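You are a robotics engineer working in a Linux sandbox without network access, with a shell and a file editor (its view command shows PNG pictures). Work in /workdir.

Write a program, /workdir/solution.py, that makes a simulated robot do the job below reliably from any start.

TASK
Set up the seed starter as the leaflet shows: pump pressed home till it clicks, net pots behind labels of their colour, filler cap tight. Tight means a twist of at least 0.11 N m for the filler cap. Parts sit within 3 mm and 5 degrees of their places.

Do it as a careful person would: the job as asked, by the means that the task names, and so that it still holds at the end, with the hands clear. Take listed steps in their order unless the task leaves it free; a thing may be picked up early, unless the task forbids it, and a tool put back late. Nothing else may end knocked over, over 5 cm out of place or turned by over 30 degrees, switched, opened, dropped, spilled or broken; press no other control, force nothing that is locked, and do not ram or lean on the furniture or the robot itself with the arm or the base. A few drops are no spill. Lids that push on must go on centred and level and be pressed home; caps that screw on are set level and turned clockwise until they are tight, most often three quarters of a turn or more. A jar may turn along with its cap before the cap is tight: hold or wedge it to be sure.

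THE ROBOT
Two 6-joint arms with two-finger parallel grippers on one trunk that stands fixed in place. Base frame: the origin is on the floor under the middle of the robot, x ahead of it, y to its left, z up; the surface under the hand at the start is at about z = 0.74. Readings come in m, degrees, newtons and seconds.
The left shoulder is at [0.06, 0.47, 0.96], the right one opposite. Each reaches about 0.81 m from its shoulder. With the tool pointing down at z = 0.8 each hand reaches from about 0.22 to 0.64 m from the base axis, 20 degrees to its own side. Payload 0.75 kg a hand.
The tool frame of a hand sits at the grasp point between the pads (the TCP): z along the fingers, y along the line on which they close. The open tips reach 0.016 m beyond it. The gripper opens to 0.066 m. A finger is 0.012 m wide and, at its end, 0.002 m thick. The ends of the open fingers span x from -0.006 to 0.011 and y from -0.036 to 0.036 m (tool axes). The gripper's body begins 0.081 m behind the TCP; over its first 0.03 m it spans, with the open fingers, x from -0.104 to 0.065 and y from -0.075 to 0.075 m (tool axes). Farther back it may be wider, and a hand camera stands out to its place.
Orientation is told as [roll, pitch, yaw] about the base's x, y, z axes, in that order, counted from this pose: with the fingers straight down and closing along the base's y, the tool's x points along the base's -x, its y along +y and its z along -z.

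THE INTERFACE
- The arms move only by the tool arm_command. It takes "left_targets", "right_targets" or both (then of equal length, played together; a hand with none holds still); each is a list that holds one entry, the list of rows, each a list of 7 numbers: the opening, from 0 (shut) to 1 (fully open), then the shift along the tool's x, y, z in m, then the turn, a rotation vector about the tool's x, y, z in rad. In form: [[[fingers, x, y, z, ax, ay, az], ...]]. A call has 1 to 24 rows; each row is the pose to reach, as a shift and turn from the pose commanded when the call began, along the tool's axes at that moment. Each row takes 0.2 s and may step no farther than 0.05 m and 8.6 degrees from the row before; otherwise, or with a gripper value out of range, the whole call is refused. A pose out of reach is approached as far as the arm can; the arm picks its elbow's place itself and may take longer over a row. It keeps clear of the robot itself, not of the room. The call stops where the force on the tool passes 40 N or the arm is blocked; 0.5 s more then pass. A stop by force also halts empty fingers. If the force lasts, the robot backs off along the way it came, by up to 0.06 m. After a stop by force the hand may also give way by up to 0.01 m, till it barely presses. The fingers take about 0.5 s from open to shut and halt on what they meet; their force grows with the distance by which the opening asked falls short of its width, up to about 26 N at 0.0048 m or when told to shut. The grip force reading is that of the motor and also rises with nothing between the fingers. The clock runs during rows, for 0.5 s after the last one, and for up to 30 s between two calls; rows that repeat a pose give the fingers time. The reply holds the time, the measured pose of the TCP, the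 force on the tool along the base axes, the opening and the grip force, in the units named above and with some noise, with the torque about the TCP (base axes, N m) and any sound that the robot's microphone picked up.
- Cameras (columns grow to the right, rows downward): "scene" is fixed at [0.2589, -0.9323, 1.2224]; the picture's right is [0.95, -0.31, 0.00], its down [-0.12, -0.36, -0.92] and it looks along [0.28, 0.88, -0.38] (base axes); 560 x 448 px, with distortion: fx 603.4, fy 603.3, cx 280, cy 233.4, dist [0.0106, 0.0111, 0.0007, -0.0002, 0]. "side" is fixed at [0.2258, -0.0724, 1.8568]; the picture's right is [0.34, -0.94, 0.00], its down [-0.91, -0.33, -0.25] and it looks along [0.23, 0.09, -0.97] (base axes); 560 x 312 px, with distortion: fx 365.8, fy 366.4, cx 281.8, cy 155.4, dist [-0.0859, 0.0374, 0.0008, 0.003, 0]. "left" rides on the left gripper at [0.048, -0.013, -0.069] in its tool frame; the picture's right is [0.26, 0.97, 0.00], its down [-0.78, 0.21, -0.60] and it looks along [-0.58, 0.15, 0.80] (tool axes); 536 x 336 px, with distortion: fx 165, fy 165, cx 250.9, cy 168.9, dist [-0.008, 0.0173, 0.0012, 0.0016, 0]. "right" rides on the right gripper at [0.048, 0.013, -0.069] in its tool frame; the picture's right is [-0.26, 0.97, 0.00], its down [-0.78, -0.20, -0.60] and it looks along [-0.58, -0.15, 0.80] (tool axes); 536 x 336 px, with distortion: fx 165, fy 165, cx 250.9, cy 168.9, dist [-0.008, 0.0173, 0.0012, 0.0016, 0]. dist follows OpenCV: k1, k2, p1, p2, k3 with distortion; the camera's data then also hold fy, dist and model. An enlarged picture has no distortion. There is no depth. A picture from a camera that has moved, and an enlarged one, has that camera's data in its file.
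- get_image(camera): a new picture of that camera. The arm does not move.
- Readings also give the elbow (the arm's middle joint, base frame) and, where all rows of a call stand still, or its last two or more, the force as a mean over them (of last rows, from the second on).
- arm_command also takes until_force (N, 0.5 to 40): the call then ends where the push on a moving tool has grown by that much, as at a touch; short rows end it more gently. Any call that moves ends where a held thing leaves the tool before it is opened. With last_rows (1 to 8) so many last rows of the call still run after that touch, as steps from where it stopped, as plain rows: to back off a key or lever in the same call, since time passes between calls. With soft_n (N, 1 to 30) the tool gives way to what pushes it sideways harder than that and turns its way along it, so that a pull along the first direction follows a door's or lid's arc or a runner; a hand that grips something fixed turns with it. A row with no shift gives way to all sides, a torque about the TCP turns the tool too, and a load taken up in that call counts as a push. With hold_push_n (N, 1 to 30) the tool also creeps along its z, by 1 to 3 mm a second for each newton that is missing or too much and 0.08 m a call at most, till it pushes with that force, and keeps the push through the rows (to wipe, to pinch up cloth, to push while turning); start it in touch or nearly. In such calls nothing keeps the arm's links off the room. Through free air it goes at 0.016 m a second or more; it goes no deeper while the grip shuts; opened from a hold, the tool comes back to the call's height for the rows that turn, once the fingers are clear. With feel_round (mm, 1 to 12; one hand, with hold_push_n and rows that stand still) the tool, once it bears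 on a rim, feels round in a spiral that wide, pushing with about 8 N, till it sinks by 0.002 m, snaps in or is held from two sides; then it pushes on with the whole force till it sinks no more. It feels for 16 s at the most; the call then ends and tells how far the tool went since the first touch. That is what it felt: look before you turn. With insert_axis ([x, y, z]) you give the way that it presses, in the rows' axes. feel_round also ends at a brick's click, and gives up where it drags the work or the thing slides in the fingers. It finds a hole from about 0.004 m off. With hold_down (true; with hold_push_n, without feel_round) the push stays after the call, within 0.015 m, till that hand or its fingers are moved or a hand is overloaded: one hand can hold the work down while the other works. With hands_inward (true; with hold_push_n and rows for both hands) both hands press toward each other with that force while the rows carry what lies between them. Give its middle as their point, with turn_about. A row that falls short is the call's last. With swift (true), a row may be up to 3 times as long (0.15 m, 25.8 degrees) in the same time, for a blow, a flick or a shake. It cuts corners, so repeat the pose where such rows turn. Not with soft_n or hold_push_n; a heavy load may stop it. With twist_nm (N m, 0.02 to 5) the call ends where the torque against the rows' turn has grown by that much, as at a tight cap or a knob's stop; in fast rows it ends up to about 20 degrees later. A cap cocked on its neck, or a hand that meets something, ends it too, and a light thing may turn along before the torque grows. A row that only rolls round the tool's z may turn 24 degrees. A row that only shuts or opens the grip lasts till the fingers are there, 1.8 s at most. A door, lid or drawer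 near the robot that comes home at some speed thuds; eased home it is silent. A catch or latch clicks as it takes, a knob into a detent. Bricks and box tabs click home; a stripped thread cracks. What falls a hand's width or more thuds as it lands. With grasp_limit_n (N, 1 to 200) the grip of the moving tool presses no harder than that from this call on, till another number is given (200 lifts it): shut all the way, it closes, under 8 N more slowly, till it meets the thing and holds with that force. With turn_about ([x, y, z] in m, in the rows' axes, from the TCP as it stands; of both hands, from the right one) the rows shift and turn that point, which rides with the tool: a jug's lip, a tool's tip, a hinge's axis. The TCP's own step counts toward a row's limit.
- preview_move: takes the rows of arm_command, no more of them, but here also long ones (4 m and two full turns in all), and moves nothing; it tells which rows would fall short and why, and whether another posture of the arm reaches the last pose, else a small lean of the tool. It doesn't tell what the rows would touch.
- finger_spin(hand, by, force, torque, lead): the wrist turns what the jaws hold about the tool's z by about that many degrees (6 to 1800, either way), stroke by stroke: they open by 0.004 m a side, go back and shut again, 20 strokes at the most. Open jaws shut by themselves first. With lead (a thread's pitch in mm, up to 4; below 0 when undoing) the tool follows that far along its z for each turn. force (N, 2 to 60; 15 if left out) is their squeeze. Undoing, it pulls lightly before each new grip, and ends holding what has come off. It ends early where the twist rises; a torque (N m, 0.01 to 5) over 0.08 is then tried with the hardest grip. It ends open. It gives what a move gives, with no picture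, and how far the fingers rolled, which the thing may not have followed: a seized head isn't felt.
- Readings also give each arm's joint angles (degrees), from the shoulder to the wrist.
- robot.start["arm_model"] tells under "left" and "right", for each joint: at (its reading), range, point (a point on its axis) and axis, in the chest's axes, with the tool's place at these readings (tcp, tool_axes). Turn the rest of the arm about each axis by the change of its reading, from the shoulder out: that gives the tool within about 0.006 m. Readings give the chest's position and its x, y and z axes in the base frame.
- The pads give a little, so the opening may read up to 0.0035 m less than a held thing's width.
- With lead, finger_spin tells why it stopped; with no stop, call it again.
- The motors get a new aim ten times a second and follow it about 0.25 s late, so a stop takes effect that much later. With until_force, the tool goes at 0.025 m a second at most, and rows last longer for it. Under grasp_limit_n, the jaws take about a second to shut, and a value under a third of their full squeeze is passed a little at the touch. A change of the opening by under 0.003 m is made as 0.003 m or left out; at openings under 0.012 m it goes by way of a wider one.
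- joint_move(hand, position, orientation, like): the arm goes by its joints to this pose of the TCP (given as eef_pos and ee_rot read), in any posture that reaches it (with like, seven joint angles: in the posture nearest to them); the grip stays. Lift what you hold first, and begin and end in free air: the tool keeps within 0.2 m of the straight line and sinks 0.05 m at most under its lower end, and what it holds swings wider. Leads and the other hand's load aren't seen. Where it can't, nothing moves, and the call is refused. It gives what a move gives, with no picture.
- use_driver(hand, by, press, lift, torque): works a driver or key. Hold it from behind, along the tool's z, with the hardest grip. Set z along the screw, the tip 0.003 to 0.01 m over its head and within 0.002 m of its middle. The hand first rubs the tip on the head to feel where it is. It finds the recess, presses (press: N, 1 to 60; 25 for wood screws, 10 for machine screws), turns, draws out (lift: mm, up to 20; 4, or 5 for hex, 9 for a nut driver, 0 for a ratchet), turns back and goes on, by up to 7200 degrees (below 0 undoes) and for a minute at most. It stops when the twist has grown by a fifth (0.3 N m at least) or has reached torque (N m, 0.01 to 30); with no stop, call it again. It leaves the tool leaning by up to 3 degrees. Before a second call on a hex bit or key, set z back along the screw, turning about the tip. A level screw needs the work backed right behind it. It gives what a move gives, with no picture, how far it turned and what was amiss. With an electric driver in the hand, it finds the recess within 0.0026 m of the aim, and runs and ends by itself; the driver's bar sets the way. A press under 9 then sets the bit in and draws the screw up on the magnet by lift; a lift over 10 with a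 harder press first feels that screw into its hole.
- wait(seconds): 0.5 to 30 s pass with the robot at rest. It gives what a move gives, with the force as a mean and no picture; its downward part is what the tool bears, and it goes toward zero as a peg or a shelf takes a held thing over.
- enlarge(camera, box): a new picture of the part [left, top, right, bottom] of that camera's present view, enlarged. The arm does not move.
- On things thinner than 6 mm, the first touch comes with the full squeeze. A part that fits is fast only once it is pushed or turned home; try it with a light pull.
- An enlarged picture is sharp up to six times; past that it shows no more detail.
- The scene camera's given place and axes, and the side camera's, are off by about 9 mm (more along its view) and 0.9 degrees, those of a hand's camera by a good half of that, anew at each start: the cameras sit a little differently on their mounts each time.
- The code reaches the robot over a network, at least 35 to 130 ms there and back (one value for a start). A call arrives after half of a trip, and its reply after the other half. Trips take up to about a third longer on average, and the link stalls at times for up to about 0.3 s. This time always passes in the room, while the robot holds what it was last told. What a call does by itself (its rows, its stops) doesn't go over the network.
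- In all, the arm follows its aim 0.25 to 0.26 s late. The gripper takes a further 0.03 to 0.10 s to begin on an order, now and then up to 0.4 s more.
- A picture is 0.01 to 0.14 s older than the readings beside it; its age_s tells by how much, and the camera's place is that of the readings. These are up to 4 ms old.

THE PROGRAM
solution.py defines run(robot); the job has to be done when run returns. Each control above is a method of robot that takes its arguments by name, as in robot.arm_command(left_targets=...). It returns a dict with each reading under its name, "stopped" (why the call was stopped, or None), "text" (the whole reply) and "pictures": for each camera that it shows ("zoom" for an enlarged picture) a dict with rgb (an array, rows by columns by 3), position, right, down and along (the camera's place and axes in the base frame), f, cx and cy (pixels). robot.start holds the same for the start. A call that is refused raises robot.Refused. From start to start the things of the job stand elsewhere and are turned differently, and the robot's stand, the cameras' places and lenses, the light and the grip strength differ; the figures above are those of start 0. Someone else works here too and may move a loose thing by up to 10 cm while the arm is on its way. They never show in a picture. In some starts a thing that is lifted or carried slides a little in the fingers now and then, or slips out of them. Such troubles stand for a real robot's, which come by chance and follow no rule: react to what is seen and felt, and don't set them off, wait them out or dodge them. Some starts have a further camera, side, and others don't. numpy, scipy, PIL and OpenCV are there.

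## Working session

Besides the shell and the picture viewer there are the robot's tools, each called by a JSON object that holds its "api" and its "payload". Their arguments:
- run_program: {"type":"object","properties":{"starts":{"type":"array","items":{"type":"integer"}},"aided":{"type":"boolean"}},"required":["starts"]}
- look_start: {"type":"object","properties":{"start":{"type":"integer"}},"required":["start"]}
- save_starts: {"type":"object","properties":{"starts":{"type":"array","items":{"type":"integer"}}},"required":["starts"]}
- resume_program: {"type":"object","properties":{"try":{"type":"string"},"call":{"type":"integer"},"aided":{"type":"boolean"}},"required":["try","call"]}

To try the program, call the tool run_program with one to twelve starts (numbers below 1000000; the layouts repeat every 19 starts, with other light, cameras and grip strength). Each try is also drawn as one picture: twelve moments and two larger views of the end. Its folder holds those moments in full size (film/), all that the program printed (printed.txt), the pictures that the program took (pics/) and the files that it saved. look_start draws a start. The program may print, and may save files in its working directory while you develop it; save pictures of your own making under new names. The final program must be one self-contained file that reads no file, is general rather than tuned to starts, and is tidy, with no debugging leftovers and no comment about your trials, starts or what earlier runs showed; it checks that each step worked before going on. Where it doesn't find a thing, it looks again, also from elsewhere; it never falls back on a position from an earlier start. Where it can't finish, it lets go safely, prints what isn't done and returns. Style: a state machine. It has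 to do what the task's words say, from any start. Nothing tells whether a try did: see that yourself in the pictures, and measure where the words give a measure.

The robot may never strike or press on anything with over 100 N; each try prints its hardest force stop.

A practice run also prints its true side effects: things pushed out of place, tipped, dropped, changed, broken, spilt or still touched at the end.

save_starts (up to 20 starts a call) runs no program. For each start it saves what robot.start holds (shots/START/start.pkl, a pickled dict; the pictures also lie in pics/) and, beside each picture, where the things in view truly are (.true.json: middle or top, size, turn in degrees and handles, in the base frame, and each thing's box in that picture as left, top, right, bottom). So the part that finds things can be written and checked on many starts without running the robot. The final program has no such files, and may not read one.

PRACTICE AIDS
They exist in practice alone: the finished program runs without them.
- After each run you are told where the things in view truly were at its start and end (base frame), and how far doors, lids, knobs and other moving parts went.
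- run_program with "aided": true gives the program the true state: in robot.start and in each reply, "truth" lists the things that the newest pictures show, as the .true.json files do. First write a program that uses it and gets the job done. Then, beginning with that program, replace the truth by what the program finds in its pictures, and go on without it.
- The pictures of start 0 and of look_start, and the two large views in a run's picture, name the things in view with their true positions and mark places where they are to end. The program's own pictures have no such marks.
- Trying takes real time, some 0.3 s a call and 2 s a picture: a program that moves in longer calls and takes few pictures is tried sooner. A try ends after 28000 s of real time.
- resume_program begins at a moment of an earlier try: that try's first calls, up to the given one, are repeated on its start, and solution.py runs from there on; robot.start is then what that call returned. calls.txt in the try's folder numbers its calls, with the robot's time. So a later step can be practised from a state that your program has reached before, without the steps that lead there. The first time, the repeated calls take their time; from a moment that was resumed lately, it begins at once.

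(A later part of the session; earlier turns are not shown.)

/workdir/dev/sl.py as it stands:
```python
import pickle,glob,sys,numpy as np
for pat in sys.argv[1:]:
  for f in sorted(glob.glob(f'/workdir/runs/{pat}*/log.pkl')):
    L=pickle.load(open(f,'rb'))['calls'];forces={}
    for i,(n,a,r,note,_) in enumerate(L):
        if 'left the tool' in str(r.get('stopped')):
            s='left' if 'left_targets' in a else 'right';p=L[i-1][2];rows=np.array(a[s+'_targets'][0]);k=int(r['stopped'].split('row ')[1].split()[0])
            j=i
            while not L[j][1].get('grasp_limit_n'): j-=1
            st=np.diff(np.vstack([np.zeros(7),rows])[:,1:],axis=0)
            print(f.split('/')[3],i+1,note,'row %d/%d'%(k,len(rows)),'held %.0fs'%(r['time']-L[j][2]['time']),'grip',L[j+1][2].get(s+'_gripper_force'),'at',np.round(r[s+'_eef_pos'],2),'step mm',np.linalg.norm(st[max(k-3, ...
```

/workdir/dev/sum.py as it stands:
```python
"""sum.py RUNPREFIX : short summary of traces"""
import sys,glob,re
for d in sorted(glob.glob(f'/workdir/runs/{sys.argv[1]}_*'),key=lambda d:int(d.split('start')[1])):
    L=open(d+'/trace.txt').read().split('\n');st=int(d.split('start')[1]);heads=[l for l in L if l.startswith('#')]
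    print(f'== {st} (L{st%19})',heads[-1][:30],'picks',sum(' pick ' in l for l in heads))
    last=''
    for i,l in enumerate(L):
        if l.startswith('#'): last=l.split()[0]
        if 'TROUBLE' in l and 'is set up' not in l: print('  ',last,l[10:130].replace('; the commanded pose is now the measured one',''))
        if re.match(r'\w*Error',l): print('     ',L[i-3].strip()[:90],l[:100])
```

```bash
cd /workdir; python3 dev/sum.py 023 | cut -c1-200 | head -80; cat dev/rep.py; cat src/dev_run.py | head -120
```

```text
== 57 (L0) #998 t1441 clear_hands lamp ho picks 19
   #104 pick: the fingers met something on their way to a grip
   #591 carry: the right arm was stopped on its way: stopped in row 6 (right hand): the held thing left the tool; the commanded 
== 58 (L1) #796 t1175 clear_hands lamp ho picks 16
   #686 fit: the tank is not where it was
== 59 (L2) #916 t1334 clear_hands lamp ho picks 16
   #124 carry: the left arm was stopped on its way: stopped in row 19 (left hand): the held thing left the tool; the commanded p
   #338 pick: the purple net pot is not where it was
== 61 (L4) #1224 t1823 clear_hands   picks 18
   #725 pick: the right hand was stopped: stopped in row 6 (right hand): the held thing left the tool; the commanded pose is now
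   #829 carry: the right arm was stopped on its way: stopped in row 5 (right hand): the held thing left the tool; the commanded 
   #992 search: the lamp hood was not found
   #1181 search: the lamp hood was not found
   #1224 Not fitted: lamp hood
== 66 (L9) #800 t1114 clear_hands lamp ho picks 18
== 68 (L11) #964 t1349 clear_hands lamp ho picks 18
   #116 carry: the left arm was stopped on its way: stopped in row 6 (left hand): the held thing left the tool; the commanded po
   #370 pick: the fingers shut to 0 mm instead of 40
== 71 (L14) #990 t1450 clear_hands lamp po picks 16
   #278 carry: the left arm was stopped on its way: stopped in row 13 (left hand): the held thing left the tool; the commanded p
   #795 carry: the lamp post is not seen in the fingers
   #868 carry: no free way for the right arm
   #936 carry: no free way for the right arm
   #990 find_tank: no free way for the right arm
   #990 survey_table: no free way for the right arm
   #990 survey_table: no free way for the right arm
   #990 survey_table: no free way for the right arm
   #990 survey_table: no free way for the right arm
   #990 survey_table: no free way for the right arm
   #990 survey_table: no free way for the right arm
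   #990 Not fitted: lamp post, lamp hood
== 72 (L15) #1299 t1967 clear_hands   picks 19
   #207 pick: the pump is not where it was
   #350 carry: the left arm was stopped on its way: stopped in row 5 (left hand): the held thing left the tool; the commanded po
   #894 check: the lamp post does not sit well
   #906 pick: the lamp post is not where it was
   #1069 search: the lamp post was not found
   #1255 search: the lamp post was not found
   #1299 Not fitted: lamp post, lamp hood
"""rep.py RUN [first_call] : replays a run offline from the state at first_call using that run's own solution.py (or SOL env)"""
import sys,os,glob,pickle,types,runpy,numpy as np,cv2
sys.path.insert(0,'/workdir/dev');import mont
np.set_printoptions(precision=2,suppress=True,linewidth=190)
def module(path):
    m=types.ModuleType('<run_path>');sys.modules['<run_path>']=m;exec(compile(open(path).read(),path,'exec'),m.__dict__);return m
class End(Exception): pass
class Replay:
    class Refused(Exception): pass
    def __init__(s,run):
        s.L=pickle.load(open(f'/workdir/runs/{run}/log.pkl','rb'));s.start=s.L['start'];s.first=s.L.get('first',0);s.count=s.first;s.sights=[];s.truth=None
    def __getattr__(s,name):
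        if name not in('arm_command','enlarge','wait','joint_move','get_image'): raise AttributeError(name)
        def call(**k):
            i=s.count-s.first
            if i>=len(s.L['calls']) or s.L['calls'][i][0]!=name: raise End(f'at {s.count}')
            s.count+=1;r=dict(s.L['calls'][i][2]);r['pictures']={c:{**p,'rgb':cv2.imdecode(p['rgb'],1)} for c,p in r['pictures'].items()};s.truth=r.get('truth') or s.truth;return r
        return call
def load(run,call,state='*',sol=None):
    S=module(sol or os.environ.get('SOL') or f'/workdir/runs/{run}/solution.py');r=Replay(run)
    f=sorted(glob.glob(f'/workdir/runs/{run}/state_{call}_{state}.pkl'),key=os.path.getmtime)[-1];S.nofresh=1;job=S._load(r,f);S._say=lambda *w:None;return S,r,job
def draw(S,v,mesh,seen,im=None,col=(255,0,0),s=1,n=150):
    if im is None: im=cv2.resize(v.rgb,None,fx=s,fy=s,interpolation=cv2.INTER_CUBIC)
    P,_,_=S.Tracer(v,mesh,masked=False).outline(seen,n);A=S.apply(seen,P)
    for u in (v.pixels(A[A[:,2]>.01])+.5)*s-.5:
        if abs(u).max()<5000: cv2.circle(im,tuple(int(round(a*16)) for a in u),12,col,-1,cv2.LINE_AA,4)
    return im
def show(ims,cols,w): mont.mont([np.ascontiguousarray(i[:,:,::-1]) for i in ims],cols,w)
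if __name__=='__main__':
    run=sys.argv[1];want=[int(a) for a in sys.argv[2:]];ims=[]
    states=sorted({int(os.path.basename(f).split('_')[1]) for f in glob.glob(f'/workdir/runs/{run}/state_*')})
    for c in want:
        S,r,job=load(run,max(s for s in states if s<c))
        try:
            while r.count<c: job.step()
        except Exception as e: pass
        p=r.L['calls'][c-1-r.first][2]['pictures']['zoom'];im=cv2.imdecode(p['rgb'],1)
        for (n,k,g),col in zip([x for x in r.sights if x[0]==c],[(255,0,0),(0,255,0),(255,255,0),(0,255,255)]*3): draw(S,g.view,k.mesh,g.seen,im,col)
        cv2.putText(im,str(c),(3,16),0,.6,(255,255,0),2);ims.append(im)
    show(ims,min(3,len(ims)) if len(ims)!=4 else 2,440 if len(ims)>4 or len(ims)==3 else 536)
import io as _io, traceback as _tb, glob as _glob, json as _json
_NAMES = {'seed starter tank': TANK, 'grow deck': DECK, 'green net pot': POTS['green'], 'purple net pot': POTS['purple'],
          'orange net pot': POTS['orange'], 'peat cone': CONE, 'sprouting dome': DOME, 'lamp post': POST,
          'lamp hood': HOOD, 'water pump': PUMP, 'filler cap': CAP}


def _shared(robot):
    table = {"robot": robot, **{"kind " + name: kind for name, kind in _NAMES.items()}}
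    table.update({name: value for name, value in globals().items()
                  if isinstance(value, Obstacle) or isinstance(value, type) and value.__module__ == Job.__module__})
    return table


def _dump(job, robot, path):
    ids = {id(value): name for name, value in _shared(robot).items()}
    for view in job.views:
        view.fields = {}
        for name in ("image", "colours", "clear"):
            view.__dict__.pop(name, None)

    class P(_pickle.Pickler):
        def persistent_id(self, value):
            return ids.get(id(value))
    with open(path, "wb") as file:
        P(file).dump((job, robot.count))


def _load(robot, path):
    table = _shared(robot)

    class U(_pickle.Unpickler):
        def persistent_load(self, name):
            return table[name]
    job, robot.count = U(open(path, "rb")).load()
    for arm in job.arms:
        arm.__dict__.setdefault("sounds", "")
    return job


def _say(*words):
    with open("trace.txt", "a") as file:
        print(*words, file=file)


_measure = measure_grasp


def print(*words, file=None):
    import builtins
    if file is not None:
        return builtins.print(*words, file=file)
    _say("  TROUBLE", *words)
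    if "Trouble" not in _tb.format_exc(limit=0) and "NoneType: None" not in _tb.format_exc(limit=0):
        _say(_tb.format_exc(limit=-3))


def measure_grasp(world, arm, *more):
    before = arm.grasp.pose
    seen = _measure(world, arm, *more)
    change = motion_of(inverse(arm.grasp.pose) @ before)
    _say("     grasp", seen, (change[:3] / MM).round(1), (change[3:] / DEG).round(1), "w", round(arm.width / MM, 1))
    return seen


_sight = sight


def sight(world, view, thing, covariance, radius=0.0, pose=None):
    found = _sight(world, view, thing, covariance, radius, pose)
    start = thing.pose if pose is None else pose
    _say("     sight #%d" % view.arm.robot.count, thing.kind.name, "m%.2f s%.2f t%.2f" % (found.match, found.share, tint(found, thing.kind)),
         ((apply(found.pose, thing.kind.mesh.centre) - apply(start, thing.kind.mesh.centre)) / MM).round(1),
         (pose_change(start, found.pose)[3:] / DEG).round(1))
    if hasattr(view.arm.robot, "sights"):
        view.arm.robot.sights.append((view.arm.robot.count, thing.kind, found))
    return found


_lower = Fitter.lower


def _logged_lower(self, height, *more, **named):
    left = _lower(self, height, *more, **named)
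    _say("     lower to %.1f" % (height / MM), named.get("force", ""), "->", (self.place / MM).round(1), self.arm.reply[self.arm.side + "_contact_force"], self.arm.reply["stopped"] or "", self.arm.reply.get("heard", ""))
    if 0 and self.arm.held and self.arm.held.kind is HOOD and _json.load(open("/workdir/tmp/dev.json")).get("only"):
        snap(self.arm, self.arm.held.pose[:3, 3], 0.1)
        t = {t["name"]: t for t in self.arm.robot.truth}
        if "lamp post" in t and "lamp hood" in t:
            _say("         ", [(t[n]["centre"], t[n]["yaw"], t[n]["tilt"], t[n]["foot_top_z"]) for n in ("lamp post", "lamp hood")])
    return left


Fitter.lower = _logged_lower


_CONFIG = _json.load(open("/workdir/tmp/dev.json"))


def _truth_line(job, robot):
    things = {t["name"]: t for t in robot.truth or []}
    if "seed starter tank" in things:
        robot.true_tank = things["seed starter tank"]
    tank = getattr(robot, "true_tank", None)
    mine = [t for t in robot.truth or [] if job.part and _NAMES.get(t["name"]) is job.part.kind]
    if tank and mine:
        frame = inverse(planar(*tank["centre"], tank["yaw"] * DEG) @ shift([0, 0, -0.043]))
        t = min(mine, key=lambda t: length(np.array(t["centre"]) - job.part.centre))
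        _say("     TRUE", t["name"], (apply(frame, np.array(t["centre"])) / MM).round(1), "yaw", round(wrap((t["yaw"] - tank["yaw"]) * DEG) / DEG),
             "tilt", t["tilt"], "| believed", (apply(inverse(job.tank.pose), job.part.centre) / MM).round(1))


def _drive(job, robot, config, save=True):
    np.set_printoptions(suppress=True, linewidth=200)
    while job.state != "done":
        if save:
            _dump(job, robot, "state_%d_%s.pkl" % (robot.count, job.state))
        move = job.move
        _say("#%d t%.0f" % (robot.count, max(arm.reply["time"] for arm in job.arms)), job.state,
             job.part.kind.name if job.part else "",
             "%s lean %d w%.0f cost %.1f" % (move.arm.side, 180 - lean_of(move.pose @ move.grip.pose) / DEG, move.grip.width / MM, move.cost)
```

```bash
cd /workdir; cat > dev/tw <<'E'
#!/bin/sh
# tw RUN A B [width]
awk -v a=$2 -v b=$3 '/^#/{n=substr($1,2)+0} n>=a&&n<=b' /workdir/runs/$1/trace.txt | grep -v -E '^(Traceback|  File|    [a-z~]|   +[~^]|<run|$)' | cut -c1-${4:-130}
E
chmod +x dev/tw; dev/tw 023_start72 845 893; for r in runs/02[23]_*; do echo "== $r"; awk '/^#/{p=($3=="fit" && $4=="lamp" && $5=="post")} p&&/lower/' $r/trace.txt | head -6 | sed 's/ *lower to//' | cut -d']' -f1 | tr '\n' '|'; echo; done
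```

```text
#854 t1204 check filler cap 
     sight #855 filler cap m0.83 s0.75 t0.98 [ 0.3  0.1 -0.3] [ 0.4 -0.1 -1.6]
     sight #855 filler cap m0.84 s0.75 t0.97 [ 0.3  0.  -0. ] [ 0.   0.  -0.7]
     TRUE filler cap [-87.  39.  70.] yaw 124 tilt 0 | believed [-88.   38.3  70. ]
#855 t1204 next_part filler cap 
#855 t1204 plan lamp post 
#855 t1204 pick lamp post right lean 14 w14 cost 0.4
     sight #860 lamp post m0.77 s1.00 t0.60 [-1.7 -1.6 -0.1] [0.2 1.3 0.3]
     sight #870 lamp post m0.68 s0.65 t0.56 [0.6 3.7 0.4] [-3.   0.5 -1.5]
     grasp True [-3.7 -0.6  0.6] [-0.   3.   1.6] w 12.8
#871 t1227 plan lamp post 
#871 t1227 carry lamp post right lean 18 w14 cost 0.2
     sight #875 lamp post m0.81 s0.64 t0.62 [ 0.5  0.3 -0.5] [ 2.1 -0.6 -1.5]
     sight #875 lamp post m0.82 s0.67 t0.60 [ 0.5  1.9 -0.3] [-1.7  0.4 -1. ]
     sight #875 lamp post m0.84 s0.35 t0.99 [ 0.1  0.1 -0.1] [-0.1  0.1  0.3]
     grasp True [-1.9 -1.1  1.6] [ 0.8 -0.3  2.1] w 12.8
#875 t1232 fit lamp post 
     sight #876 tank m0.90 s0.22 t0.98 [0.1 0.5 0.4] [ 0.2 -0.1 -0.1]
     sight #876 tank m0.91 s0.22 t0.97 [0.  0.3 0.2] [ 0.1 -0.  -0. ]
     lower to 20.8 1.0 -> [-1.5 -1.3 23.5] [-0.8, -0.6, 1.1]  
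     lower to 19.3  -> [ 6.   6.7 23.8] [-1.7, -3.5, 0.1]  
     lower to 19.3  -> [10.3 14.2 22.7] [-1.9, -0.1, 2.9]  
     lower to 19.3  -> [10.8 17.9 21.6] [-3.2, -0.4, 1.1]  
     lower to 15.0 2.0 -> [ 6.2 17.8 13.5] [-5.2, -0.7, 1.8]  
     lower to -0.5  -> [ 6.6 17.4 -0.3] [-5.9, 0.7, 3.1]  
     lower to -1.0 12.0 -> [ 6.5 17.3 -0.8] [-6.2, -0.7, 7.4]  
     lower to -1.0 22.0 -> [ 6.4 17.2 -0.7] [-5.4, 0.7, 16.3]  
     lower to -1.0 32.0 -> [ 6.4 17.4 -1.1] [-6.8, 0.3, 22.9]  
#890 t1259 secure lamp post 
== runs/022_start41

== runs/022_start43
 20.8 1.0 -> [-1.6 -0.9 21.9| 17.7  -> [-0.3 -0.3 17.5| 17.7  -> [ 0.   0.3 15. | 17.7  -> [ 0.5  0.7 12.6| 15.0 2.0 -> [ 0.7  0.3 13. | -0.5  -> [ 0.4  0.4 -0. |
== runs/022_start44

== runs/022_start48
 20.8 1.0 -> [-2.2 -0.9 23.3| 19.1  -> [-0.   0.3 23.4| 19.1  -> [ 0.   0.4 22.3| 19.1  -> [ 0.2  0.7 21. | 15.0 2.0 -> [-0.3 -0.3 14.7| -0.5  -> [-1.  -0.1  0.9|
== runs/022_start50
 20.8 1.0 -> [-2.1 -1.5 23.2| 19.0  -> [ 0.6  2.3 23.1| 19.0  -> [ 6.4  9.7 22.4| 19.0  -> [ 4.2 11.4 22.1| 15.0 2.0 -> [ 2.4 10.5 21.8| 20.8 1.0 -> [ 0.8  2.8 24.5|
== runs/022_start51
 20.8 1.0 -> [-1.2 -1.8 22.6| 18.4  -> [-0.1 -0.  20.6| 18.4  -> [ 0.5  0.4 19. | 18.4  -> [ 1.3  0.8 17.2| 15.0 2.0 -> [ 1.5  0.2 14.4| -0.5  -> [ 0.7  0.5 -0.3|
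== runs/022_start54
 20.8 1.0 -> [-1.2 -1.9 23.8| 19.6  -> [ 0.4  1.7 22.5| 19.6  -> [ 3.7  7.7 22.5| 19.6  -> [ 7.1 11.5 22.1| 15.0 2.0 -> [ 1.9  8.7 21.8| 20.8 1.0 -> [ 0.7  2.4 25.6|
== runs/022_start55
 20.8 1.0 -> [-2.3 -1.7 22.3| 18.1  -> [ 0.7 -0.6 21.2| 18.1  -> [ 0.9 -0.4 18.7| 18.1  -> [ 1.4  0.1 16.8| 15.0 2.0 -> [ 0.5  0.1 14.1| -0.5  -> [ 0.5 -0.2 -0.5|
== runs/023_start57
 20.8 1.0 -> [-1.5 -1.5 22.7| 18.5  -> [-0.1  0.3 20.8| 18.5  -> [ 1.   0.5 18.2| 18.5  -> [ 1.4  1.1 16.9| 15.0 2.0 -> [ 0.9  0.1 14.7| -0.5  -> [ 0.6  0.5 -0.2|
== runs/023_start58
 20.8 1.0 -> [-1.9 -1.5 22.6| 18.4  -> [-0.4  0.5 21.6| 18.4  -> [ 1.   1.4 18.9| 18.4  -> [ 1.1  1.4 17.2| 15.0 2.0 -> [ 1.4  0.8 13.9| -0.5  -> [0.8 1.1 0.3|
== runs/023_start59
 20.8 1.0 -> [-1.3 -1.8 24.7| 20.5  -> [ 0.4  1.4 24.3| 20.5  -> [ 5.3  7.8 24.7| 20.5  -> [ 8.4 13.2 24. | 15.0 2.0 -> [ 4.3 11.7 23.9| 20.8 1.0 -> [ 2.5  1.4 23.8|
== runs/023_start61
 20.8 1.0 -> [-2.3 -1.6 23.6| 19.4  -> [ 0.2  0.1 21.9| 19.4  -> [ 0.3  0.5 19.1| 19.4  -> [ 0.7  0.4 17.1| 15.0 2.0 -> [ 0.3  0.4 14.4| -0.5  -> [0.1 0.7 0.7|
== runs/023_start66
 20.8 1.0 -> [-2.6 -3.2 23.4| 19.2  -> [ 0.9 -0.5 20.8| 19.2  -> [ 1.  -0.3 18.7| 19.2  -> [ 1.2  0.2 18. | 15.0 2.0 -> [ 0.4  0.2 13.6| -0.5  -> [ 0.6  0.2 -0.9|
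== runs/023_start68
 20.8 1.0 -> [-1.2 -1.7 22.6| 18.4  -> [ 0.5  0.5 20. | 18.4  -> [ 0.7  0.8 18.4| 18.4  -> [ 1.2  1.1 17.5| 15.0 2.0 -> [ 0.9  0.4 14.1| -0.5  -> [0.7 0.9 0.7|
== runs/023_start71

== runs/023_start72
 20.8 1.0 -> [-1.5 -1.3 23.5| 19.3  -> [ 6.   6.7 23.8| 19.3  -> [10.3 14.2 22.7| 19.3  -> [10.8 17.9 21.6| 15.0 2.0 -> [ 6.2 17.8 13.5| -0.5  -> [ 6.6 17.4 -0.3|
```

```bash
cd /workdir; for r in 022_start50 022_start54 023_start59; do echo "== $r"; awk '/^#/{p=(($3=="fit"||$3=="carry"||$3=="pick"||$3=="check") && $4=="lamp" && $5=="post")} p&&(/lower|grasp|TRUE|^#/)' runs/$r/trace.txt | sed 's/ *lower to//' | cut -c1-90; done
```

```text
== 022_start50
#731 t1014 pick lamp post right lean 14 w14 cost 0.3
     grasp True [-1.2 -0.3  0.8] [-0.6  1.1  1.3] w 12.9
#744 t1034 carry lamp post right lean 16 w14 cost 0.2
     grasp True [-1.5 -0.4  2.1] [ 1.1 -0.9  1.2] w 12.9
#748 t1039 fit lamp post 
 20.8 1.0 -> [-2.1 -1.5 23.2] [0.5, 0.4, 1.0]  
 19.0  -> [ 0.6  2.3 23.1] [0.9, 2.8, 6.7]  
 19.0  -> [ 6.4  9.7 22.4] [3.2, 3.4, 1.7]  
 19.0  -> [ 4.2 11.4 22.1] [-0.7, -0.2, 2.2]  
 15.0 2.0 -> [ 2.4 10.5 21.8] [2.7, -2.3, 7.6]  
 20.8 1.0 -> [ 0.8  2.8 24.5] [0.7, -0.1, 1.5]  
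 20.3  -> [-6.6 -7.4 24.2] [-0.9, -5.1, -0.9]  
 20.3  -> [ -8.9 -12.2  22. ] [-0.7, 1.3, 0.4]  
 20.3  -> [-6.6 -9.  22. ] [-2.2, -1.4, 0.3]  
 15.0 2.0 -> [-7.6 -6.5 21.8] [-1.3, 0.7, 10.6]  
 20.8 1.0 -> [-1.1  1.3 24. ] [0.3, 1.8, 1.0]  
 19.8  -> [ 1.9 -2.5 23.9] [3.7, 3.2, 1.7]  
 19.8  -> [ 2.9 -6.4 22.3] [-3.2, -3.9, 2.9]  
 19.8  -> [ 1.  -7.  21.7] [-2.4, -3.5, 4.3]  
 15.0 2.0 -> [-3.8 -3.2 21.6] [-4.4, -4.4, 5.3]  
 20.8 1.0 -> [ 2.2 -2.2 22.4] [1.0, 0.8, -0.1]  
 18.2  -> [-1.5  1.1 20.3] [-5.4, -5.5, -1.0]  
 18.2  -> [-2.6  1.  19.3] [4.1, 4.9, 0.0]  
 18.2  -> [-3.8  1.9 19.7] [3.2, 3.9, 1.1]  
 15.0 2.0 -> [-3.4  0.9 17.8] [3.5, 6.1, 1.0]  
 -0.5  -> [-3.4  0.7  4.9] [-1.2, -0.9, 4.7]  
 -1.0 12.0 -> [-1.5  0.3 -1.3] [0.9, 0.9, 4.9]  
 -1.0 22.0 -> [-1.4  0.2 -1.7] [2.1, 5.6, 8.8]  
 -1.0 32.0 -> [-0.8 -0.3 -2.5] [3.1, 6.9, 13.2]  
#793 t1109 check lamp post 
     TRUE lamp post [ -0.5  44.  133. ] yaw 1 tilt 0 | believed [ -0.   44.2 132.6]
== 022_start54
#815 t1227 pick lamp post right lean 14 w14 cost 0.4
     grasp True [ 0.5 -0.6 -0.1] [-0.4 -1.7  0.3] w 12.9
#827 t1243 carry lamp post right lean 13 w14 cost 0.1
     grasp True [-1.9 -0.6  1.9] [ 0.1  0.4 -0.5] w 12.9
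#831 t1249 fit lamp post 
 20.8 1.0 -> [-1.2 -1.9 23.8] [-0.1, 0.5, 1.4]  
 19.6  -> [ 0.4  1.7 22.5] [-0.4, 2.2, 2.7]  
 19.6  -> [ 3.7  7.7 22.5] [-1.1, 1.0, 1.5]  
 19.6  -> [ 7.1 11.5 22.1] [-0.5, -3.1, 2.4]  
 15.0 2.0 -> [ 1.9  8.7 21.8] [0.6, -4.9, 5.8]  
 20.8 1.0 -> [ 0.7  2.4 25.6] [0.1, 0.9, 0.9]  
 20.8  -> [-5.  -7.7 23.2] [-0.7, -5.1, -0.6]  
 20.8  -> [-5.4 -8.6 22.6] [1.7, 3.5, -1.0]  
 20.8  -> [-6.2 -6.1 22.5] [0.5, 1.8, -0.9]  
 15.0 2.0 -> [-7.4 -2.2 21.8] [0.0, 2.9, 11.2]  
 20.8 1.0 -> [-2.2  1.8 23. ] [0.2, 0.8, 1.2]  
 18.8  -> [ 0.6  0.2 23.4] [3.2, 5.0, 0.8]  
 18.8  -> [ 2.4 -2.  22.9] [-1.1, -2.8, 4.2]  
 18.8  -> [ 3.7 -4.6 21.8] [-3.3, -5.0, 4.7]  
 15.0 2.0 -> [-0.2  1.3 16.8] [-1.7, -1.5, -0.7]  
 -0.5  -> [-0.1  1.1  2.5] [1.5, 0.4, 1.9]  
 -1.0 12.0 -> [ 1.1  0.7 -2. ] [1.8, 2.3, 7.7]  
 -1.0 22.0 -> [ 1.3  0.5 -2.1] [1.8, 2.1, 8.9]  
 -1.0 32.0 -> [ 1.3  0.6 -2.1] [4.5, 7.1, 14.8]  
#869 t1306 check lamp post 
     TRUE lamp post [ -0.2  44.  133. ] yaw -180 tilt 0 | believed [ -1.2  43.8 132.9]
== 023_start59
#803 t1169 pick lamp post right lean 14 w14 cost 0.3
     grasp True [-0.8  0.1  1.3] [ 0.4  0.2 -0.2] w 13.0
#819 t1193 carry lamp post right lean 15 w14 cost 0.2
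     grasp True [-0.8 -0.1  0.1] [-0.2 -0.7 -0.3] w 13.0
#823 t1198 fit lamp post 
 20.8 1.0 -> [-1.3 -1.8 24.7] [0.3, 0.4, 1.0]  
 20.5  -> [ 0.4  1.4 24.3] [-0.3, 3.1, 1.7]  
 20.5  -> [ 5.3  7.8 24.7] [3.6, 4.5, 0.4]  
 20.5  -> [ 8.4 13.2 24. ] [2.4, 0.7, 1.6]  
 15.0 2.0 -> [ 4.3 11.7 23.9] [1.5, -1.8, 10.5]  
 20.8 1.0 -> [ 2.5  1.4 23.8] [-1.1, -0.7, 2.4]  
 19.6  -> [-1.8 -1.8 25.2] [-0.7, -5.3, 1.6]  
 19.6  -> [-3.4 -1.4 24. ] [2.1, 2.0, 5.2]  
 19.6  -> [-3.5 -2.3 23.9] [-1.0, -2.7, 1.9]  
 15.0 2.0 -> [-3.9 -1.7 23.8] [-2.1, -1.6, 10.1]  
 20.8 1.0 -> [-1.7  2.9 23.9] [-0.9, -0.5, 0.6]  
 19.7  -> [-0.4  0.2 22.9] [4.8, 5.8, -1.8]  
 19.7  -> [ 1.  -1.  22.9] [-1.1, -2.8, 0.9]  
 19.7  -> [ 1.1 -1.1 22.2] [-2.2, -3.5, 1.1]  
 15.0 2.0 -> [-0.2  0.1 14.9] [-3.2, -4.1, 0.1]  
 -0.5  -> [-1.3  1.1  2.4] [0.7, -0.1, 0.8]  
 -1.0 12.0 -> [-0.5  0.7 -0.2] [1.6, 0.9, 10.7]  
 -1.0 22.0 -> [-0.6  0.4 -0.3] [1.4, 2.5, 11.1]  
 -1.0 32.0 -> [-0.4  0.3 -0.2] [-0.9, -2.2, 22.9]  
#859 t1251 check lamp post 
     TRUE lamp post [  0.  46. 133.] yaw 0 tilt 2 | believed [ -0.4  46.3 133. ]
```

```bash
cd /workdir/dev; ./L rep.py 023_start72 870 874 875 876
```

```text
(no output)
```

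View /workdir/tmp/x.png

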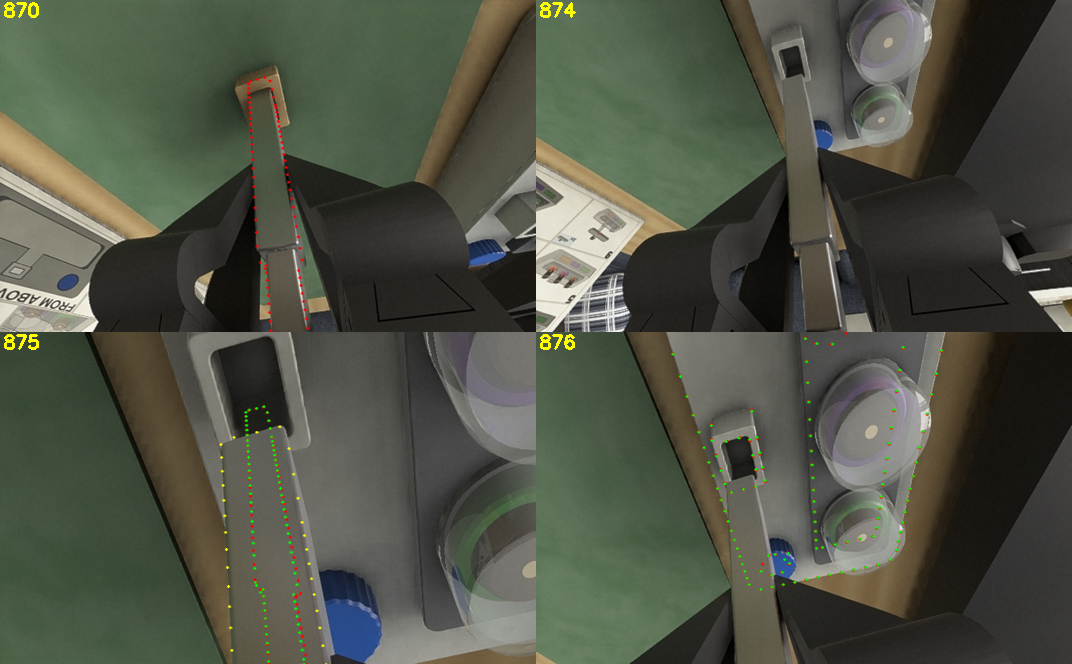

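```bash
cd /workdir; cat src/m8*.py src/m7*.py
```

```text
# ------------------------------------------------------------------------- finding parts

LEAST_TINT = 0.37


class Chart:
    """What a set of views shows on level slices over the table, apart from things that are known."""

    def __init__(self, world, views, but=()):
        self.world, self.views, self.doubts = world, views, []
        self.unexplained = [view.clear * cv2.warpPerspective(np.float32(world.table), view.homography(TABLE_TOP),
                                                             view.clear.shape[::-1]) for view in views]
        for view, unexplained in zip(views, self.unexplained):
            for mesh, seen in view.load:
                view.paint(unexplained, mesh, seen, 0)
        self.explain([thing for thing in world.things if thing not in but and not world.holder(thing)])

    def explain(self, things):
        for view, unexplained in zip(self.views, self.unexplained):
            camera = inverse(view.pose)
            for thing in things:
                view.paint(unexplained, thing.kind.mesh, camera @ thing.pose, 0)

    def share(self, colours, *heights):
        """For each cell of the slices at some heights, the share of the views that see one of the colours there."""
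        votes = np.zeros(CELLS.shape[:2] + (2,), np.float32)
        for view, unexplained in zip(self.views, self.unexplained):
            ballot = np.dstack([view.shows(colours) * unexplained, unexplained])
            for height in heights:
                votes += cv2.warpPerspective(ballot, np.linalg.inv(view.homography(height)), CELLS.shape[1::-1])
        return votes[..., 0] / (votes[..., 1] + 0.15 * len(heights) ** 2)

    def patches(self, colours, height, area):
        """The cells of each patch of the colours that is larger than an area."""
        mask = cv2.morphologyEx(np.uint8(self.share(colours, height) > 0.6), cv2.MORPH_OPEN, np.ones((5, 5)))
        labels = cv2.connectedComponents(mask)[1]
        return [CELLS[labels == label] for label in np.flatnonzero(np.bincount(labels.ravel()) * CELL ** 2 > area) if label]

    def guesses(self, kind, count):
        """For the places where the colours best suit a kind, the poses in which it might rest there."""
        if not self.views:
            return
        poses, scores = [], []
        for rest in kind.rests:
            height = apply(rest, kind.mesh.centre)[Z]
            slices = TABLE_TOP + 5 * MM + height * np.array([1.0] if height < 40 * MM else [0.6, 1.1, 1.6])
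            likeness = self.share(kind.colours, *slices)
            if len(kind.colours) > 1:
                likeness *= cv2.dilate(self.share(kind.colours[:1], *slices), np.ones((17, 17)))
            span = np.arange(-int(kind.mesh.radius / CELL) - 6, int(kind.mesh.radius / CELL) + 7) * CELL
            for pose in about(Z, kind.yaws(rest)) @ rest:
                distance = Obstacle(kind.solids, pose).distance(grid(span, span, [height])).reshape(len(span), -1)
                inside, around = distance < 0, (distance > 5 * MM) & (distance < 12 * MM)
                poses.append(pose)
                scores.append(cv2.filter2D(likeness, -1, inside / inside.sum() - 0.6 * around / around.sum(),
                                           borderType=cv2.BORDER_CONSTANT))
        best = np.max(scores, 0) * self.world.table
        for _ in range(count):
            row, column = np.unravel_index(best.argmax(), best.shape)
            if best[row, column] < 0.22:
                return
            near = np.s_[max(row - 5, 0):row + 6, max(column - 5, 0):column + 6]
            places = [CELLS[near].reshape(-1, 3)[score[near].argmax()] for score in scores]
            floor = (0.88 if kind.mesh.radius > 0.08 else 0.4) * best[row, column]
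            yield [self.world.settled(kind, shift(place + MAT_TOP * UP) @ pose)
                   for place, pose, score in zip(places, poses, scores) if score[near].max() > floor]
            best[length(CELLS - CELLS[row, column]) < max(22 * MM, 0.5 * kind.mesh.radius)] = 0

    def best_views(self, kind, pose):
        """The views that show a part in this pose, the one that shows it best first."""
        points = apply(pose, kind.points[::len(kind.points) // 40 + 1])
        worth = []
        for view, unexplained in zip(self.views, self.unexplained):
            seen = apply(inverse(view.pose), points)
            middle = unit(seen.mean(0))
            share = sample(unexplained, view.pixels(seen)[None]).mean()
            worth.append(share ** 3 * np.sqrt(view.focal / length(seen).mean() * max(middle[Z], 0)) * (share > 0.35))
        return [self.views[index] for index in np.argsort(worth)[::-1] if worth[index] > 0]

    def confirm(self, kind, poses, radius=9 * MM):
        """Tries poses near one place against the edges; gives the best one's sightings in up to three views."""
        tracers = [Tracer(view, kind.mesh, self.world.things) for view in self.best_views(kind, poses[0])[:3]]
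        if not tracers:
            return []
        step = radius / 4.5
        offsets = grid(*[np.arange(-4, 5) * step] * 2, [0.0])
        scores = np.zeros((len(poses), len(offsets)))
        for tracer in tracers[:2]:
            camera = inverse(tracer.view.pose)
            blur = 0.8 * step * tracer.scale(camera @ poses[0])
            scores += [np.prod(tracer.scan(camera @ pose, offsets @ camera[:3, :3].T, blur), 0) for pose in poses]
        finalists = []
        for index in np.argsort(-scores.max(1)):
            pose = shift(offsets[scores[index].argmax()]) @ poses[index]
            turns = [length(pose_change(other, pose)[3:]) for other in finalists if abs(other[Z, Z] - pose[Z, Z]) < 0.15]
            if len(turns) < 3 and min(turns, default=np.pi) > 5 * MM / kind.mesh.radius * len(turns):
                finalists.append(pose)
        return max((self.refine(kind, tracers, pose) for pose in finalists),
                   key=lambda sightings: sum(max(sighting.merit, -20) for sighting in sightings))

    def refine(self, kind, tracers, pose):
        """Fits a resting part to one view after the other."""
        covariance, sightings = resting_spread(self.world, kind, pose), []
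        for tracer in tracers:
            expected = inverse(tracer.view.pose) @ pose
            drift = spread(pose, apply(pose, kind.mesh.centre), MM, MM, 0.3 * DEG, 0.3 * DEG) * bool(sightings)
            sightings.append(tracer.fit(expected, expected, covariance + drift, (5, 3, 2, 2)))
            pose = sightings[-1].pose if sightings[-1].match > kind.least_match else pose
            covariance = np.linalg.inv(np.linalg.inv(covariance + drift) + sightings[-1].information * 0.5)
        return sightings

    def guesses_on(self, kind, bearers):
        """For places all over the first of the bearers, the poses in which a part might rest on them."""
        for place in apply(bearers[0].pose, grid(np.arange(-110, 111, 22), np.arange(-55, 56, 22), [0.0]) * MM):
            heights = np.unique(self.world.ground(place + grid(*[[-0.008, 0.008]] * 2, [0.0]), bearers).round(3))
            for height in heights:
                yield [planar(*place[:2], height, yaw) @ rest for rest in kind.rests for yaw in kind.yaws(rest)]

    def find(self, kind, count, margin, hints=(), bearers=()):
        """Up to that many parts of a kind that are not yet known, the surest first; on the bearers, if any are given.

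        A part has to match by a margin better than its kind must; what matches less is added to the chart's doubts.
        """
        candidates, sure = [], []
        guesses = self.guesses_on(kind, bearers) if bearers else self.guesses(kind, 3 * count + 11)
        for poses in chain(([hint] for hint in hints), guesses):
            if len(sure) >= count:
                break
            if any(other.distance(apply(poses[0], kind.mesh.centre)[None])[0] < 10 * MM for other in sure):
                continue
            sightings = self.confirm(kind, poses, 13 * MM if bearers else 9 * MM)
            if sightings and sightings[0].share > 0.35 and tint(sightings[0], kind) > LEAST_TINT:
                match = np.average([each.match for each in sightings], weights=[each.share ** 2 for each in sightings])
                shown = sightings[:1] + [each for each in sightings if each.match > kind.least_match]
                match = min(match, sightings[0].match + 0.1) * min(1, sightings[0].share + 0.35)
                candidates.append((match, Thing(kind, shown[-1].pose)))
                sure = self.apart(candidates, kind.least_match + 0.25)
        found = self.apart(candidates, kind.least_match + margin)[:count]
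        self.doubts += self.apart(candidates, 0.25)[len(found):count + 1] if len(found) < count else []
        return found

    def apart(self, candidates, least):
        """The things that match better than `least`, the best first, without those that run into others."""
        kept = []
        for match, thing in sorted(candidates, key=lambda candidate: -candidate[0]):
            others = self.world.things + kept
            if (match > least and all(length(other.centre - thing.centre) > 15 * MM for other in others)
                    and all(other.distance(thing.points).min() > -5 * MM for other in others + [self.world.leaflet])):
                kept.append(thing)
        return kept


def credible(sighting, kind):
    return sighting.match > kind.least_match and sighting.share > 0.2 and tint(sighting, kind) > LEAST_TINT


def tint(sighting, kind):
    """The share of a sighted part that has the colours of its kind."""
    view = sighting.view
    mask = view.paint(np.zeros_like(view.clear), kind.mesh, sighting.seen, 1) * view.clear
    return (view.shows(kind.colours) * mask).sum() / (mask.sum() + 1)


def resting_spread(world, kind, pose):
    """How uncertain the pose of a part is that rests about there; across the mat's edge it may lean."""
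    centre = apply(pose, kind.mesh.centre)
    if world.mat is None:
        return spread(pose, centre, 15 * MM, 12 * MM, 3 * DEG, 8 * DEG)
    if world.rests_level(kind, pose) and apply(pose, kind.points)[:, Z].min() < MAT_TOP + 4 * MM:
        return spread(pose, centre, 6 * MM, 0.7 * MM, 0.8 * DEG, 10 * DEG)
    return spread(pose, centre, 6 * MM, 4 * MM, 5 * DEG, 10 * DEG)


def find_mat(chart):
    """The mat as an obstacle, or None if what is seen of it is too small."""
    patches = chart.patches(["mat"], MAT_TOP, 0.004)
    if not patches:
        return None
    (x, y), sides, angle = cv2.minAreaRect(np.float32(np.vstack(patches)[:, :2] / MM))
    if min(sides) < 250 or max(sides) < 650:
        return None
    return Obstacle([block(sides[0] / 2, sides[1] / 2, 0, 700, MAT_TOP / MM)], planar(x * MM, y * MM, 0, angle * DEG))


def find_leaflet(chart, mat):
    """The leaflet behind the mat, as a leaning wall to keep clear of."""
    behind, middle = apply(mat.pose, block_points(mat.solids, 0.1))[:, X].max(), mat.pose[Y, 3]
    patches = [cells for cells in chart.patches(["pale"], TABLE_TOP, 0.0015)
               if cells[:, X].max() > CELLS[-3, 0, X] and abs(cells[:, Y].mean() - middle) < 0.35]
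    cells = np.vstack(patches or [grid([behind + 20 * MM], [middle - 0.3, middle + 0.3], [0.0])])
    cells = cells[cells[:, X] > behind + 15 * MM]
    right, left = np.percentile(cells[:, Y], [2, 98])
    foot = shift([cells[:, X].min(), (left + right) / 2, TABLE_TOP])
    return Obstacle([block(100, max((left - right) / 2 / MM, 210) + 10, 0, 0, 330, 100)], foot @ about(Y, 12 * DEG))


def find_table(chart, leaflet):
    """The cells of the table on which a part may stand."""
    cells = np.vstack(chart.patches(["wood", "mat"], TABLE_TOP, 0.01))
    table = np.zeros(CELLS.shape[:2], np.uint8)
    cv2.fillConvexPoly(table, cv2.convexHull(np.int32(np.round((cells - CELLS[0, 0]) / CELL))[:, 1::-1].copy()), 1)
    return (cv2.erode(table, np.ones((11, 11))) > 0) & (leaflet.distance(CELLS + TABLE_TOP * UP) > 2 * MM)


def find_fixtures(world, views):
    """Takes note of where the mat, the leaflet and the table's edges are."""
    world.table = np.ones_like(world.table)
    chart = Chart(world, views)
    mat = find_mat(chart)
    if mat is None:
        raise Trouble("the mat was not found")
    world.mat, world.leaflet = mat, find_leaflet(chart, mat)
    world.table, world.fixtures = find_table(chart, world.leaflet), [TABLE, ROBOT_BASE, mat, world.leaflet]


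def sight_tank(view, tank, pose, occluders, sure):
    """Fits the tank near a pose, trying wider and wider unless sure of it; None if it is not there."""
    tracer, camera = Tracer(view, TANK.mesh, occluders, thing=tank), inverse(view.pose)
    covariance = spread(pose, view.pose[:3, 3], 0.02, 0.02, 3 * DEG, 8 * DEG)
    for radius, turns in [(6 * MM, [0]), (25 * MM, [0, -6, 6])] + [(50 * MM, range(-24, 25, 6))] * (not sure):
        starts = [tracer.search(camera @ pose @ about(Z, turn * DEG), radius, np.linspace(-0.4, 0.4, 3) * radius)
                  for turn in turns]
        starts.sort(key=lambda start: -tracer.scan(start, np.zeros((1, 3)), 4.0, 150)[0][0])
        best = max((tracer.fit(tracer.search(start, radius / 3, np.linspace(-0.3, 0.3, 5) * radius), start, covariance,
                               (12, 8, 5, 3, 2, 2)) for start in starts[:3]), key=lambda sighting: sighting.merit)
        if best.match > 0.8 and best.share > 0.3:
            return best
    return None
# ------------------------------------------------------------ fitting shapes to pictures

@dataclass(eq=False)
class Sighting:
    """A shape's pose in the camera's frame and how sharply the edges fix it.

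    `match` tells how well the outline runs along edges, `share` how much of it is in sight,
    and `merit` how much of the picture it explains.
    """
    view: View
    seen: np.ndarray
    information: np.ndarray
    match: float = 0.0
    share: float = 0.0
    merit: float = -np.inf

    @property
    def pose(self):
        return self.view.pose @ self.seen


def spread(pose, pivot, level, height, lean, yaw):
    """The covariance, in its own frame, of a pose that is uncertain by so much about a pivot in the world."""
    into = transport(shift(-pivot) @ pose)
    return into @ np.diag(np.square([level, level, height, lean, lean, yaw])) @ into.T


class Tracer:
    """Lays the outline of a mesh over the edges of a picture; poses are in the camera's frame.

    Parts of the outline may be hidden by things that stay where they are, and by the riders
    of the thing that the mesh stands for, which move with it.
    """

    def __init__(self, view, mesh, occluders=(), masked=True, thing=None):
        self.view, self.mesh = view, mesh
        riders = thing.riders if thing else []
        self.riders = [(rider.kind.mesh, inverse(rider.pose) @ thing.pose) for rider in riders]
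        self.occluders = [(other.kind.mesh, inverse(other.pose) @ view.pose) for other in occluders if other not in riders]
        self.clear = view.clear if masked else np.pad(np.ones(np.subtract(view.rgb.shape[:2], 6), np.float32), 3)

    def scale(self, seen):
        """Pixels per metre at the mesh."""
        return self.view.focal / max(apply(seen, self.mesh.centre)[Z], 0.04)

    def outline(self, seen, count):
        """About that many points of the mesh's outline, their directions in the picture, and which are in sight."""
        spacing = max(2.0, 7 * self.mesh.radius * self.scale(seen) / count) / self.view.focal
        points, normals = self.mesh.outline(inverse(seen)[:3, 3], spacing)
        in_sight = np.ones(len(points), bool)
        for mesh, camera in self.occluders + [(mesh, place @ inverse(seen)) for mesh, place in self.riders]:
            in_sight &= ~mesh.hides(camera[:3, 3], apply(camera @ seen, points))
        return points, unit((normals @ seen[:3, :3].T)[:, :2]), in_sight

    def scan(self, seen, offsets, blur, count=70):
        """For each offset, how well the outline runs along edges and what share of it is in sight."""
        points, across, in_sight = self.outline(seen, count)
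        if in_sight.sum() < 4:
            return np.zeros((2, len(offsets)))
        pixels = self.view.pixels(apply(seen, points[in_sight]).astype(np.float32) + np.float32(offsets)[:, None])
        x, y = across[in_sight].T
        field, clear = sample(self.view.orientation(blur), pixels), sample(self.clear, pixels)
        along = (field[..., 0] * (x * x - y * y) + field[..., 1] * 2 * x * y) * clear
        return along.sum(1) / (clear.sum(1) + 2), clear.sum(1) / len(points)

    def search(self, seen, radius, depths=(0.0,)):
        """The pose shifted across the line of sight, by up to a radius, and along it to where it matches best."""
        step = max(radius / 9, 1.5 / self.scale(seen))
        sideways = np.arange(-9, 10) * step
        x, y, depth = grid(*[sideways[np.abs(sideways) <= radius]] * 2, depths).T
        offsets = np.c_[x, y, 0 * x] + np.outer(depth, unit(apply(seen, self.mesh.centre)))
        match, share = self.scan(seen, offsets, 0.8 * step * self.scale(seen), 120)
        return shift(offsets[np.argmax(match * np.sqrt(share) - 0.06 * (x * x + y * y) / radius ** 2)]) @ seen

    def edges(self, seen, reach):
        """For points of the outline, the likeliest edge within so many pixels, and how distinct it is."""
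        points, across, in_sight = self.outline(seen, 220)
        pixels = self.view.pixels(apply(seen, points))
        if len(points):
            in_sight &= sample(self.clear, pixels[None])[0] > 0.9
        points, across, pixels = points[in_sight], across[in_sight], pixels[in_sight]
        if len(points) < 8:
            return None
        steps = np.arange(-reach - 1.5, reach + 1.6, 0.5)
        profile = sample(self.view.image, pixels[:, None] + across[:, None] * steps[:, None])
        slope, steps = length(emphasised(profile[:, 2:] - profile[:, :-2], profile[:, 1:-1])), steps[2:-2]
        before, here, after = slope[:, :-2], slope[:, 1:-1], slope[:, 2:]
        merit = ((here >= before) & (here > after)) * here ** 0.7 * np.exp(-0.7 * (steps / reach) ** 2)
        pick = np.arange(len(points)), merit.argmax(1)
        bend = np.minimum((before - 2 * here + after)[pick], -1e-6)
        offset = steps[pick[1]] + np.clip(0.25 * (before - after)[pick] / bend, -0.5, 0.5)
        distinct = np.clip(here[pick] / (2 * self.view.faint) - 0.25, 0, 1) * merit.any(1)
        return points, across, pixels + across * offset[:, None], distinct

    def fit(self, seen, expected, covariance, reaches=(7, 5, 3, 2, 2)):
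        """Refines a pose by the edges near its outline, weighed against where the mesh is expected."""
        stiffness, information = np.linalg.inv(covariance), np.zeros((6, 6))
        for reach in reaches:
            found = self.edges(seen, reach)
            if found is None:
                return Sighting(self.view, seen, 0 * information)
            points, across, targets, weights = found
            noise = max(reach / 2.5, 0.7)
            for _ in range(3):
                ahead = apply(seen, points)
                miss = ((self.view.pixels(ahead) - targets) * across).sum(1)
                rate = np.c_[across, -(across * ahead[:, :2]).sum(1) / ahead[:, Z]] * self.view.focal / ahead[:, 2:]
                slopes = np.c_[rate @ seen[:3, :3], np.cross(points, rate @ seen[:3, :3])]
                trust = weights / (1 + (miss / noise) ** 2) ** 2 * min(1, 90 / len(points)) / noise
                information = slopes.T @ (slopes * trust[:, None])
                pull = slopes.T @ (trust * miss) + stiffness @ motion_of(inverse(expected) @ seen)
                seen = seen @ rigid(-np.linalg.solve(information + stiffness, pull))
        (match,), (share,) = self.scan(seen, np.zeros((1, 3)), 0.8, 220)
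        return Sighting(self.view, seen, information, match, share, (match - 0.5) * len(points))


class Calibration:
    """Finds the errors of both arms, and the tank's pose, from sightings of the tank and of the fingers."""

    ERROR_SPREAD = np.r_[np.array([0.7, 0.7, 0.7, 2.5, 2.5, 2.5]) * DEG, np.array([4, 4, 9]) * MM, [0.5 * DEG] * 3,
                         np.array([7, 7, 4]) * MM]
    CAMERA_NOISE = np.diag(np.repeat([0.35 * MM, 0.1 * DEG], 3) ** 2)

    def __init__(self, arms):
        self.arms, self.stations, self.sightings = arms, [], []

    def new_station(self, pose, lean=0.1 * DEG, height=0.3 * MM):
        """The tank has come to stand somewhere else."""
        self.stations.append([pose, np.array([0.05, 0.05, height, lean, lean, 0.5]), np.zeros(6)])

    @property
    def tank(self):
        return self.stations[-1][0] @ rigid(self.stations[-1][2])

    def add(self, sighting, of_tank=True):
        noise = transport(sighting.seen) @ self.CAMERA_NOISE @ transport(sighting.seen).T * (1 if of_tank else 0.3)
        covariance = np.linalg.inv(sighting.information + np.diag(np.repeat([100.0, 1.0], 3))) + noise
        self.sightings.append((sighting.view.arm, sighting.view.joints, len(self.stations) - 1 if of_tank else None,
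                               inverse(sighting.seen), np.linalg.cholesky(np.linalg.inv(covariance))))
        self.solve()

    def misses(self, unknowns):
        """How far each sighting lies from what the unknowns predict, in units of its noise."""
        rows = []
        for arm, joints, station, unseen, weights in self.sightings:
            errors = unknowns[:, 15 * self.arms.index(arm):][:, :15]
            seen = inverse(arm.mount(errors))
            if station is not None:
                tank = self.stations[station][0] @ rigid(unknowns[:, 30 + 6 * station:][:, :6])
                seen = seen @ inverse(arm.hand(joints, errors)) @ tank
            rows.append(motion_of(unseen @ seen) @ weights)
        return np.stack(rows, 1)

    def solve(self):
        unknowns = np.concatenate([arm.errors for arm in self.arms] + [station[2] for station in self.stations])
        scale = np.concatenate([self.ERROR_SPREAD] * 2 + [station[1] for station in self.stations])
        for tolerance in (1e6, 60.0, 25.0, 25.0):
            misses = self.misses(np.vstack([unknowns, unknowns + np.diag(scale) * 1e-4]))
            trust = (1 + (misses[0] ** 2).sum(1, keepdims=True) / tolerance) ** -0.5
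            slopes = ((misses[1:] - misses[0]) * trust * 1e4).reshape(len(scale), -1)
            pull = slopes @ (misses[0] * trust).ravel() + unknowns / scale
            unknowns = unknowns - scale * np.linalg.solve(slopes @ slopes.T + np.eye(len(scale)), pull)
        self.residuals = length(misses[0])
        for index, arm in enumerate(self.arms):
            arm.errors = unknowns[15 * index:][:15]
        for station, motion in zip(self.stations, unknowns[30:].reshape(-1, 6)):
            station[2] = motion


def sight_fingers(view):
    """Where the camera sees its own fingers."""
    tracer = Tracer(view, finger_mesh(view.width), masked=False)
    expected = inverse(view.arm.mount())
    covariance = transport(expected) @ np.diag(Calibration.ERROR_SPREAD[6:12] ** 2) @ transport(expected).T
    starts = [tracer.search(shift(UP * depth) @ expected, 7 * MM) for depth in np.arange(-20, 21, 4) * MM]
    return max((tracer.fit(start, expected, covariance) for start in starts), key=lambda sighting: sighting.match)
```

```bash
cd /workdir/dev; ./L sl.py 023 2>&1 | cut -c1-170 | head -30; ./L sl.py 022 2>&1 | cut -c1-170 | head -20; ls ../runs/023_start61 | grep -v state_ ; ls ../runs/023_start61/film
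```

```text
023_start57 592 carry dome row 6/18 held 5s grip 7.2 at [ 0.37 -0.18  0.85] step mm [23. 24. 24.] deg [6. 6. 6.] None
023_start59 125 carry deck row 19/19 held 8s grip 30.8 at [0.34 0.29 0.79] step mm [13. 13.  0.] deg [2. 2. 0.] None
023_start61 735 pick lamp hood row 6/6 held 3s grip 32.8 at [ 0.46 -0.34  0.81] step mm [4. 4. 4.] deg [0. 0. 0.] None
023_start61 831 carry lamp hood row 5/9 held 9s grip 33.1 at [ 0.35 -0.01  1.05] step mm [16. 13. 13.] deg [2. 1. 1.] thud
023_start68 118 carry deck row 6/13 held 11s grip 33.7 at [0.37 0.31 0.87] step mm [21. 21. 21.] deg [7. 7. 7.] None
023_start71 279 carry purple net pot row 13/21 held 8s grip 11.9 at [0.44 0.09 0.91] step mm [26. 26. 26.] deg [6. 6. 6.] thud
023_start72 351 carry deck row 5/21 held 5s grip 32.7 at [0.37 0.27 0.85] step mm [24. 25. 25.] deg [1. 0. 0.] None
022_start44 238 carry pump row 21/21 held 10s grip 27.9 at [0.44 0.09 0.85] step mm [7. 6. 6.] deg [6. 6. 6.] None
calls.txt
film
film.png
log.pkl
pics
printed.txt
solution.py
trace.txt
00_0s.png
01_46s.png
02_108s.png
03_190s.png
04_300s.png
05_457s.png
06_626s.png
07_813s.png
08_999s.png
09_1236s.png
10_1525s.png
11_1832s.png
```

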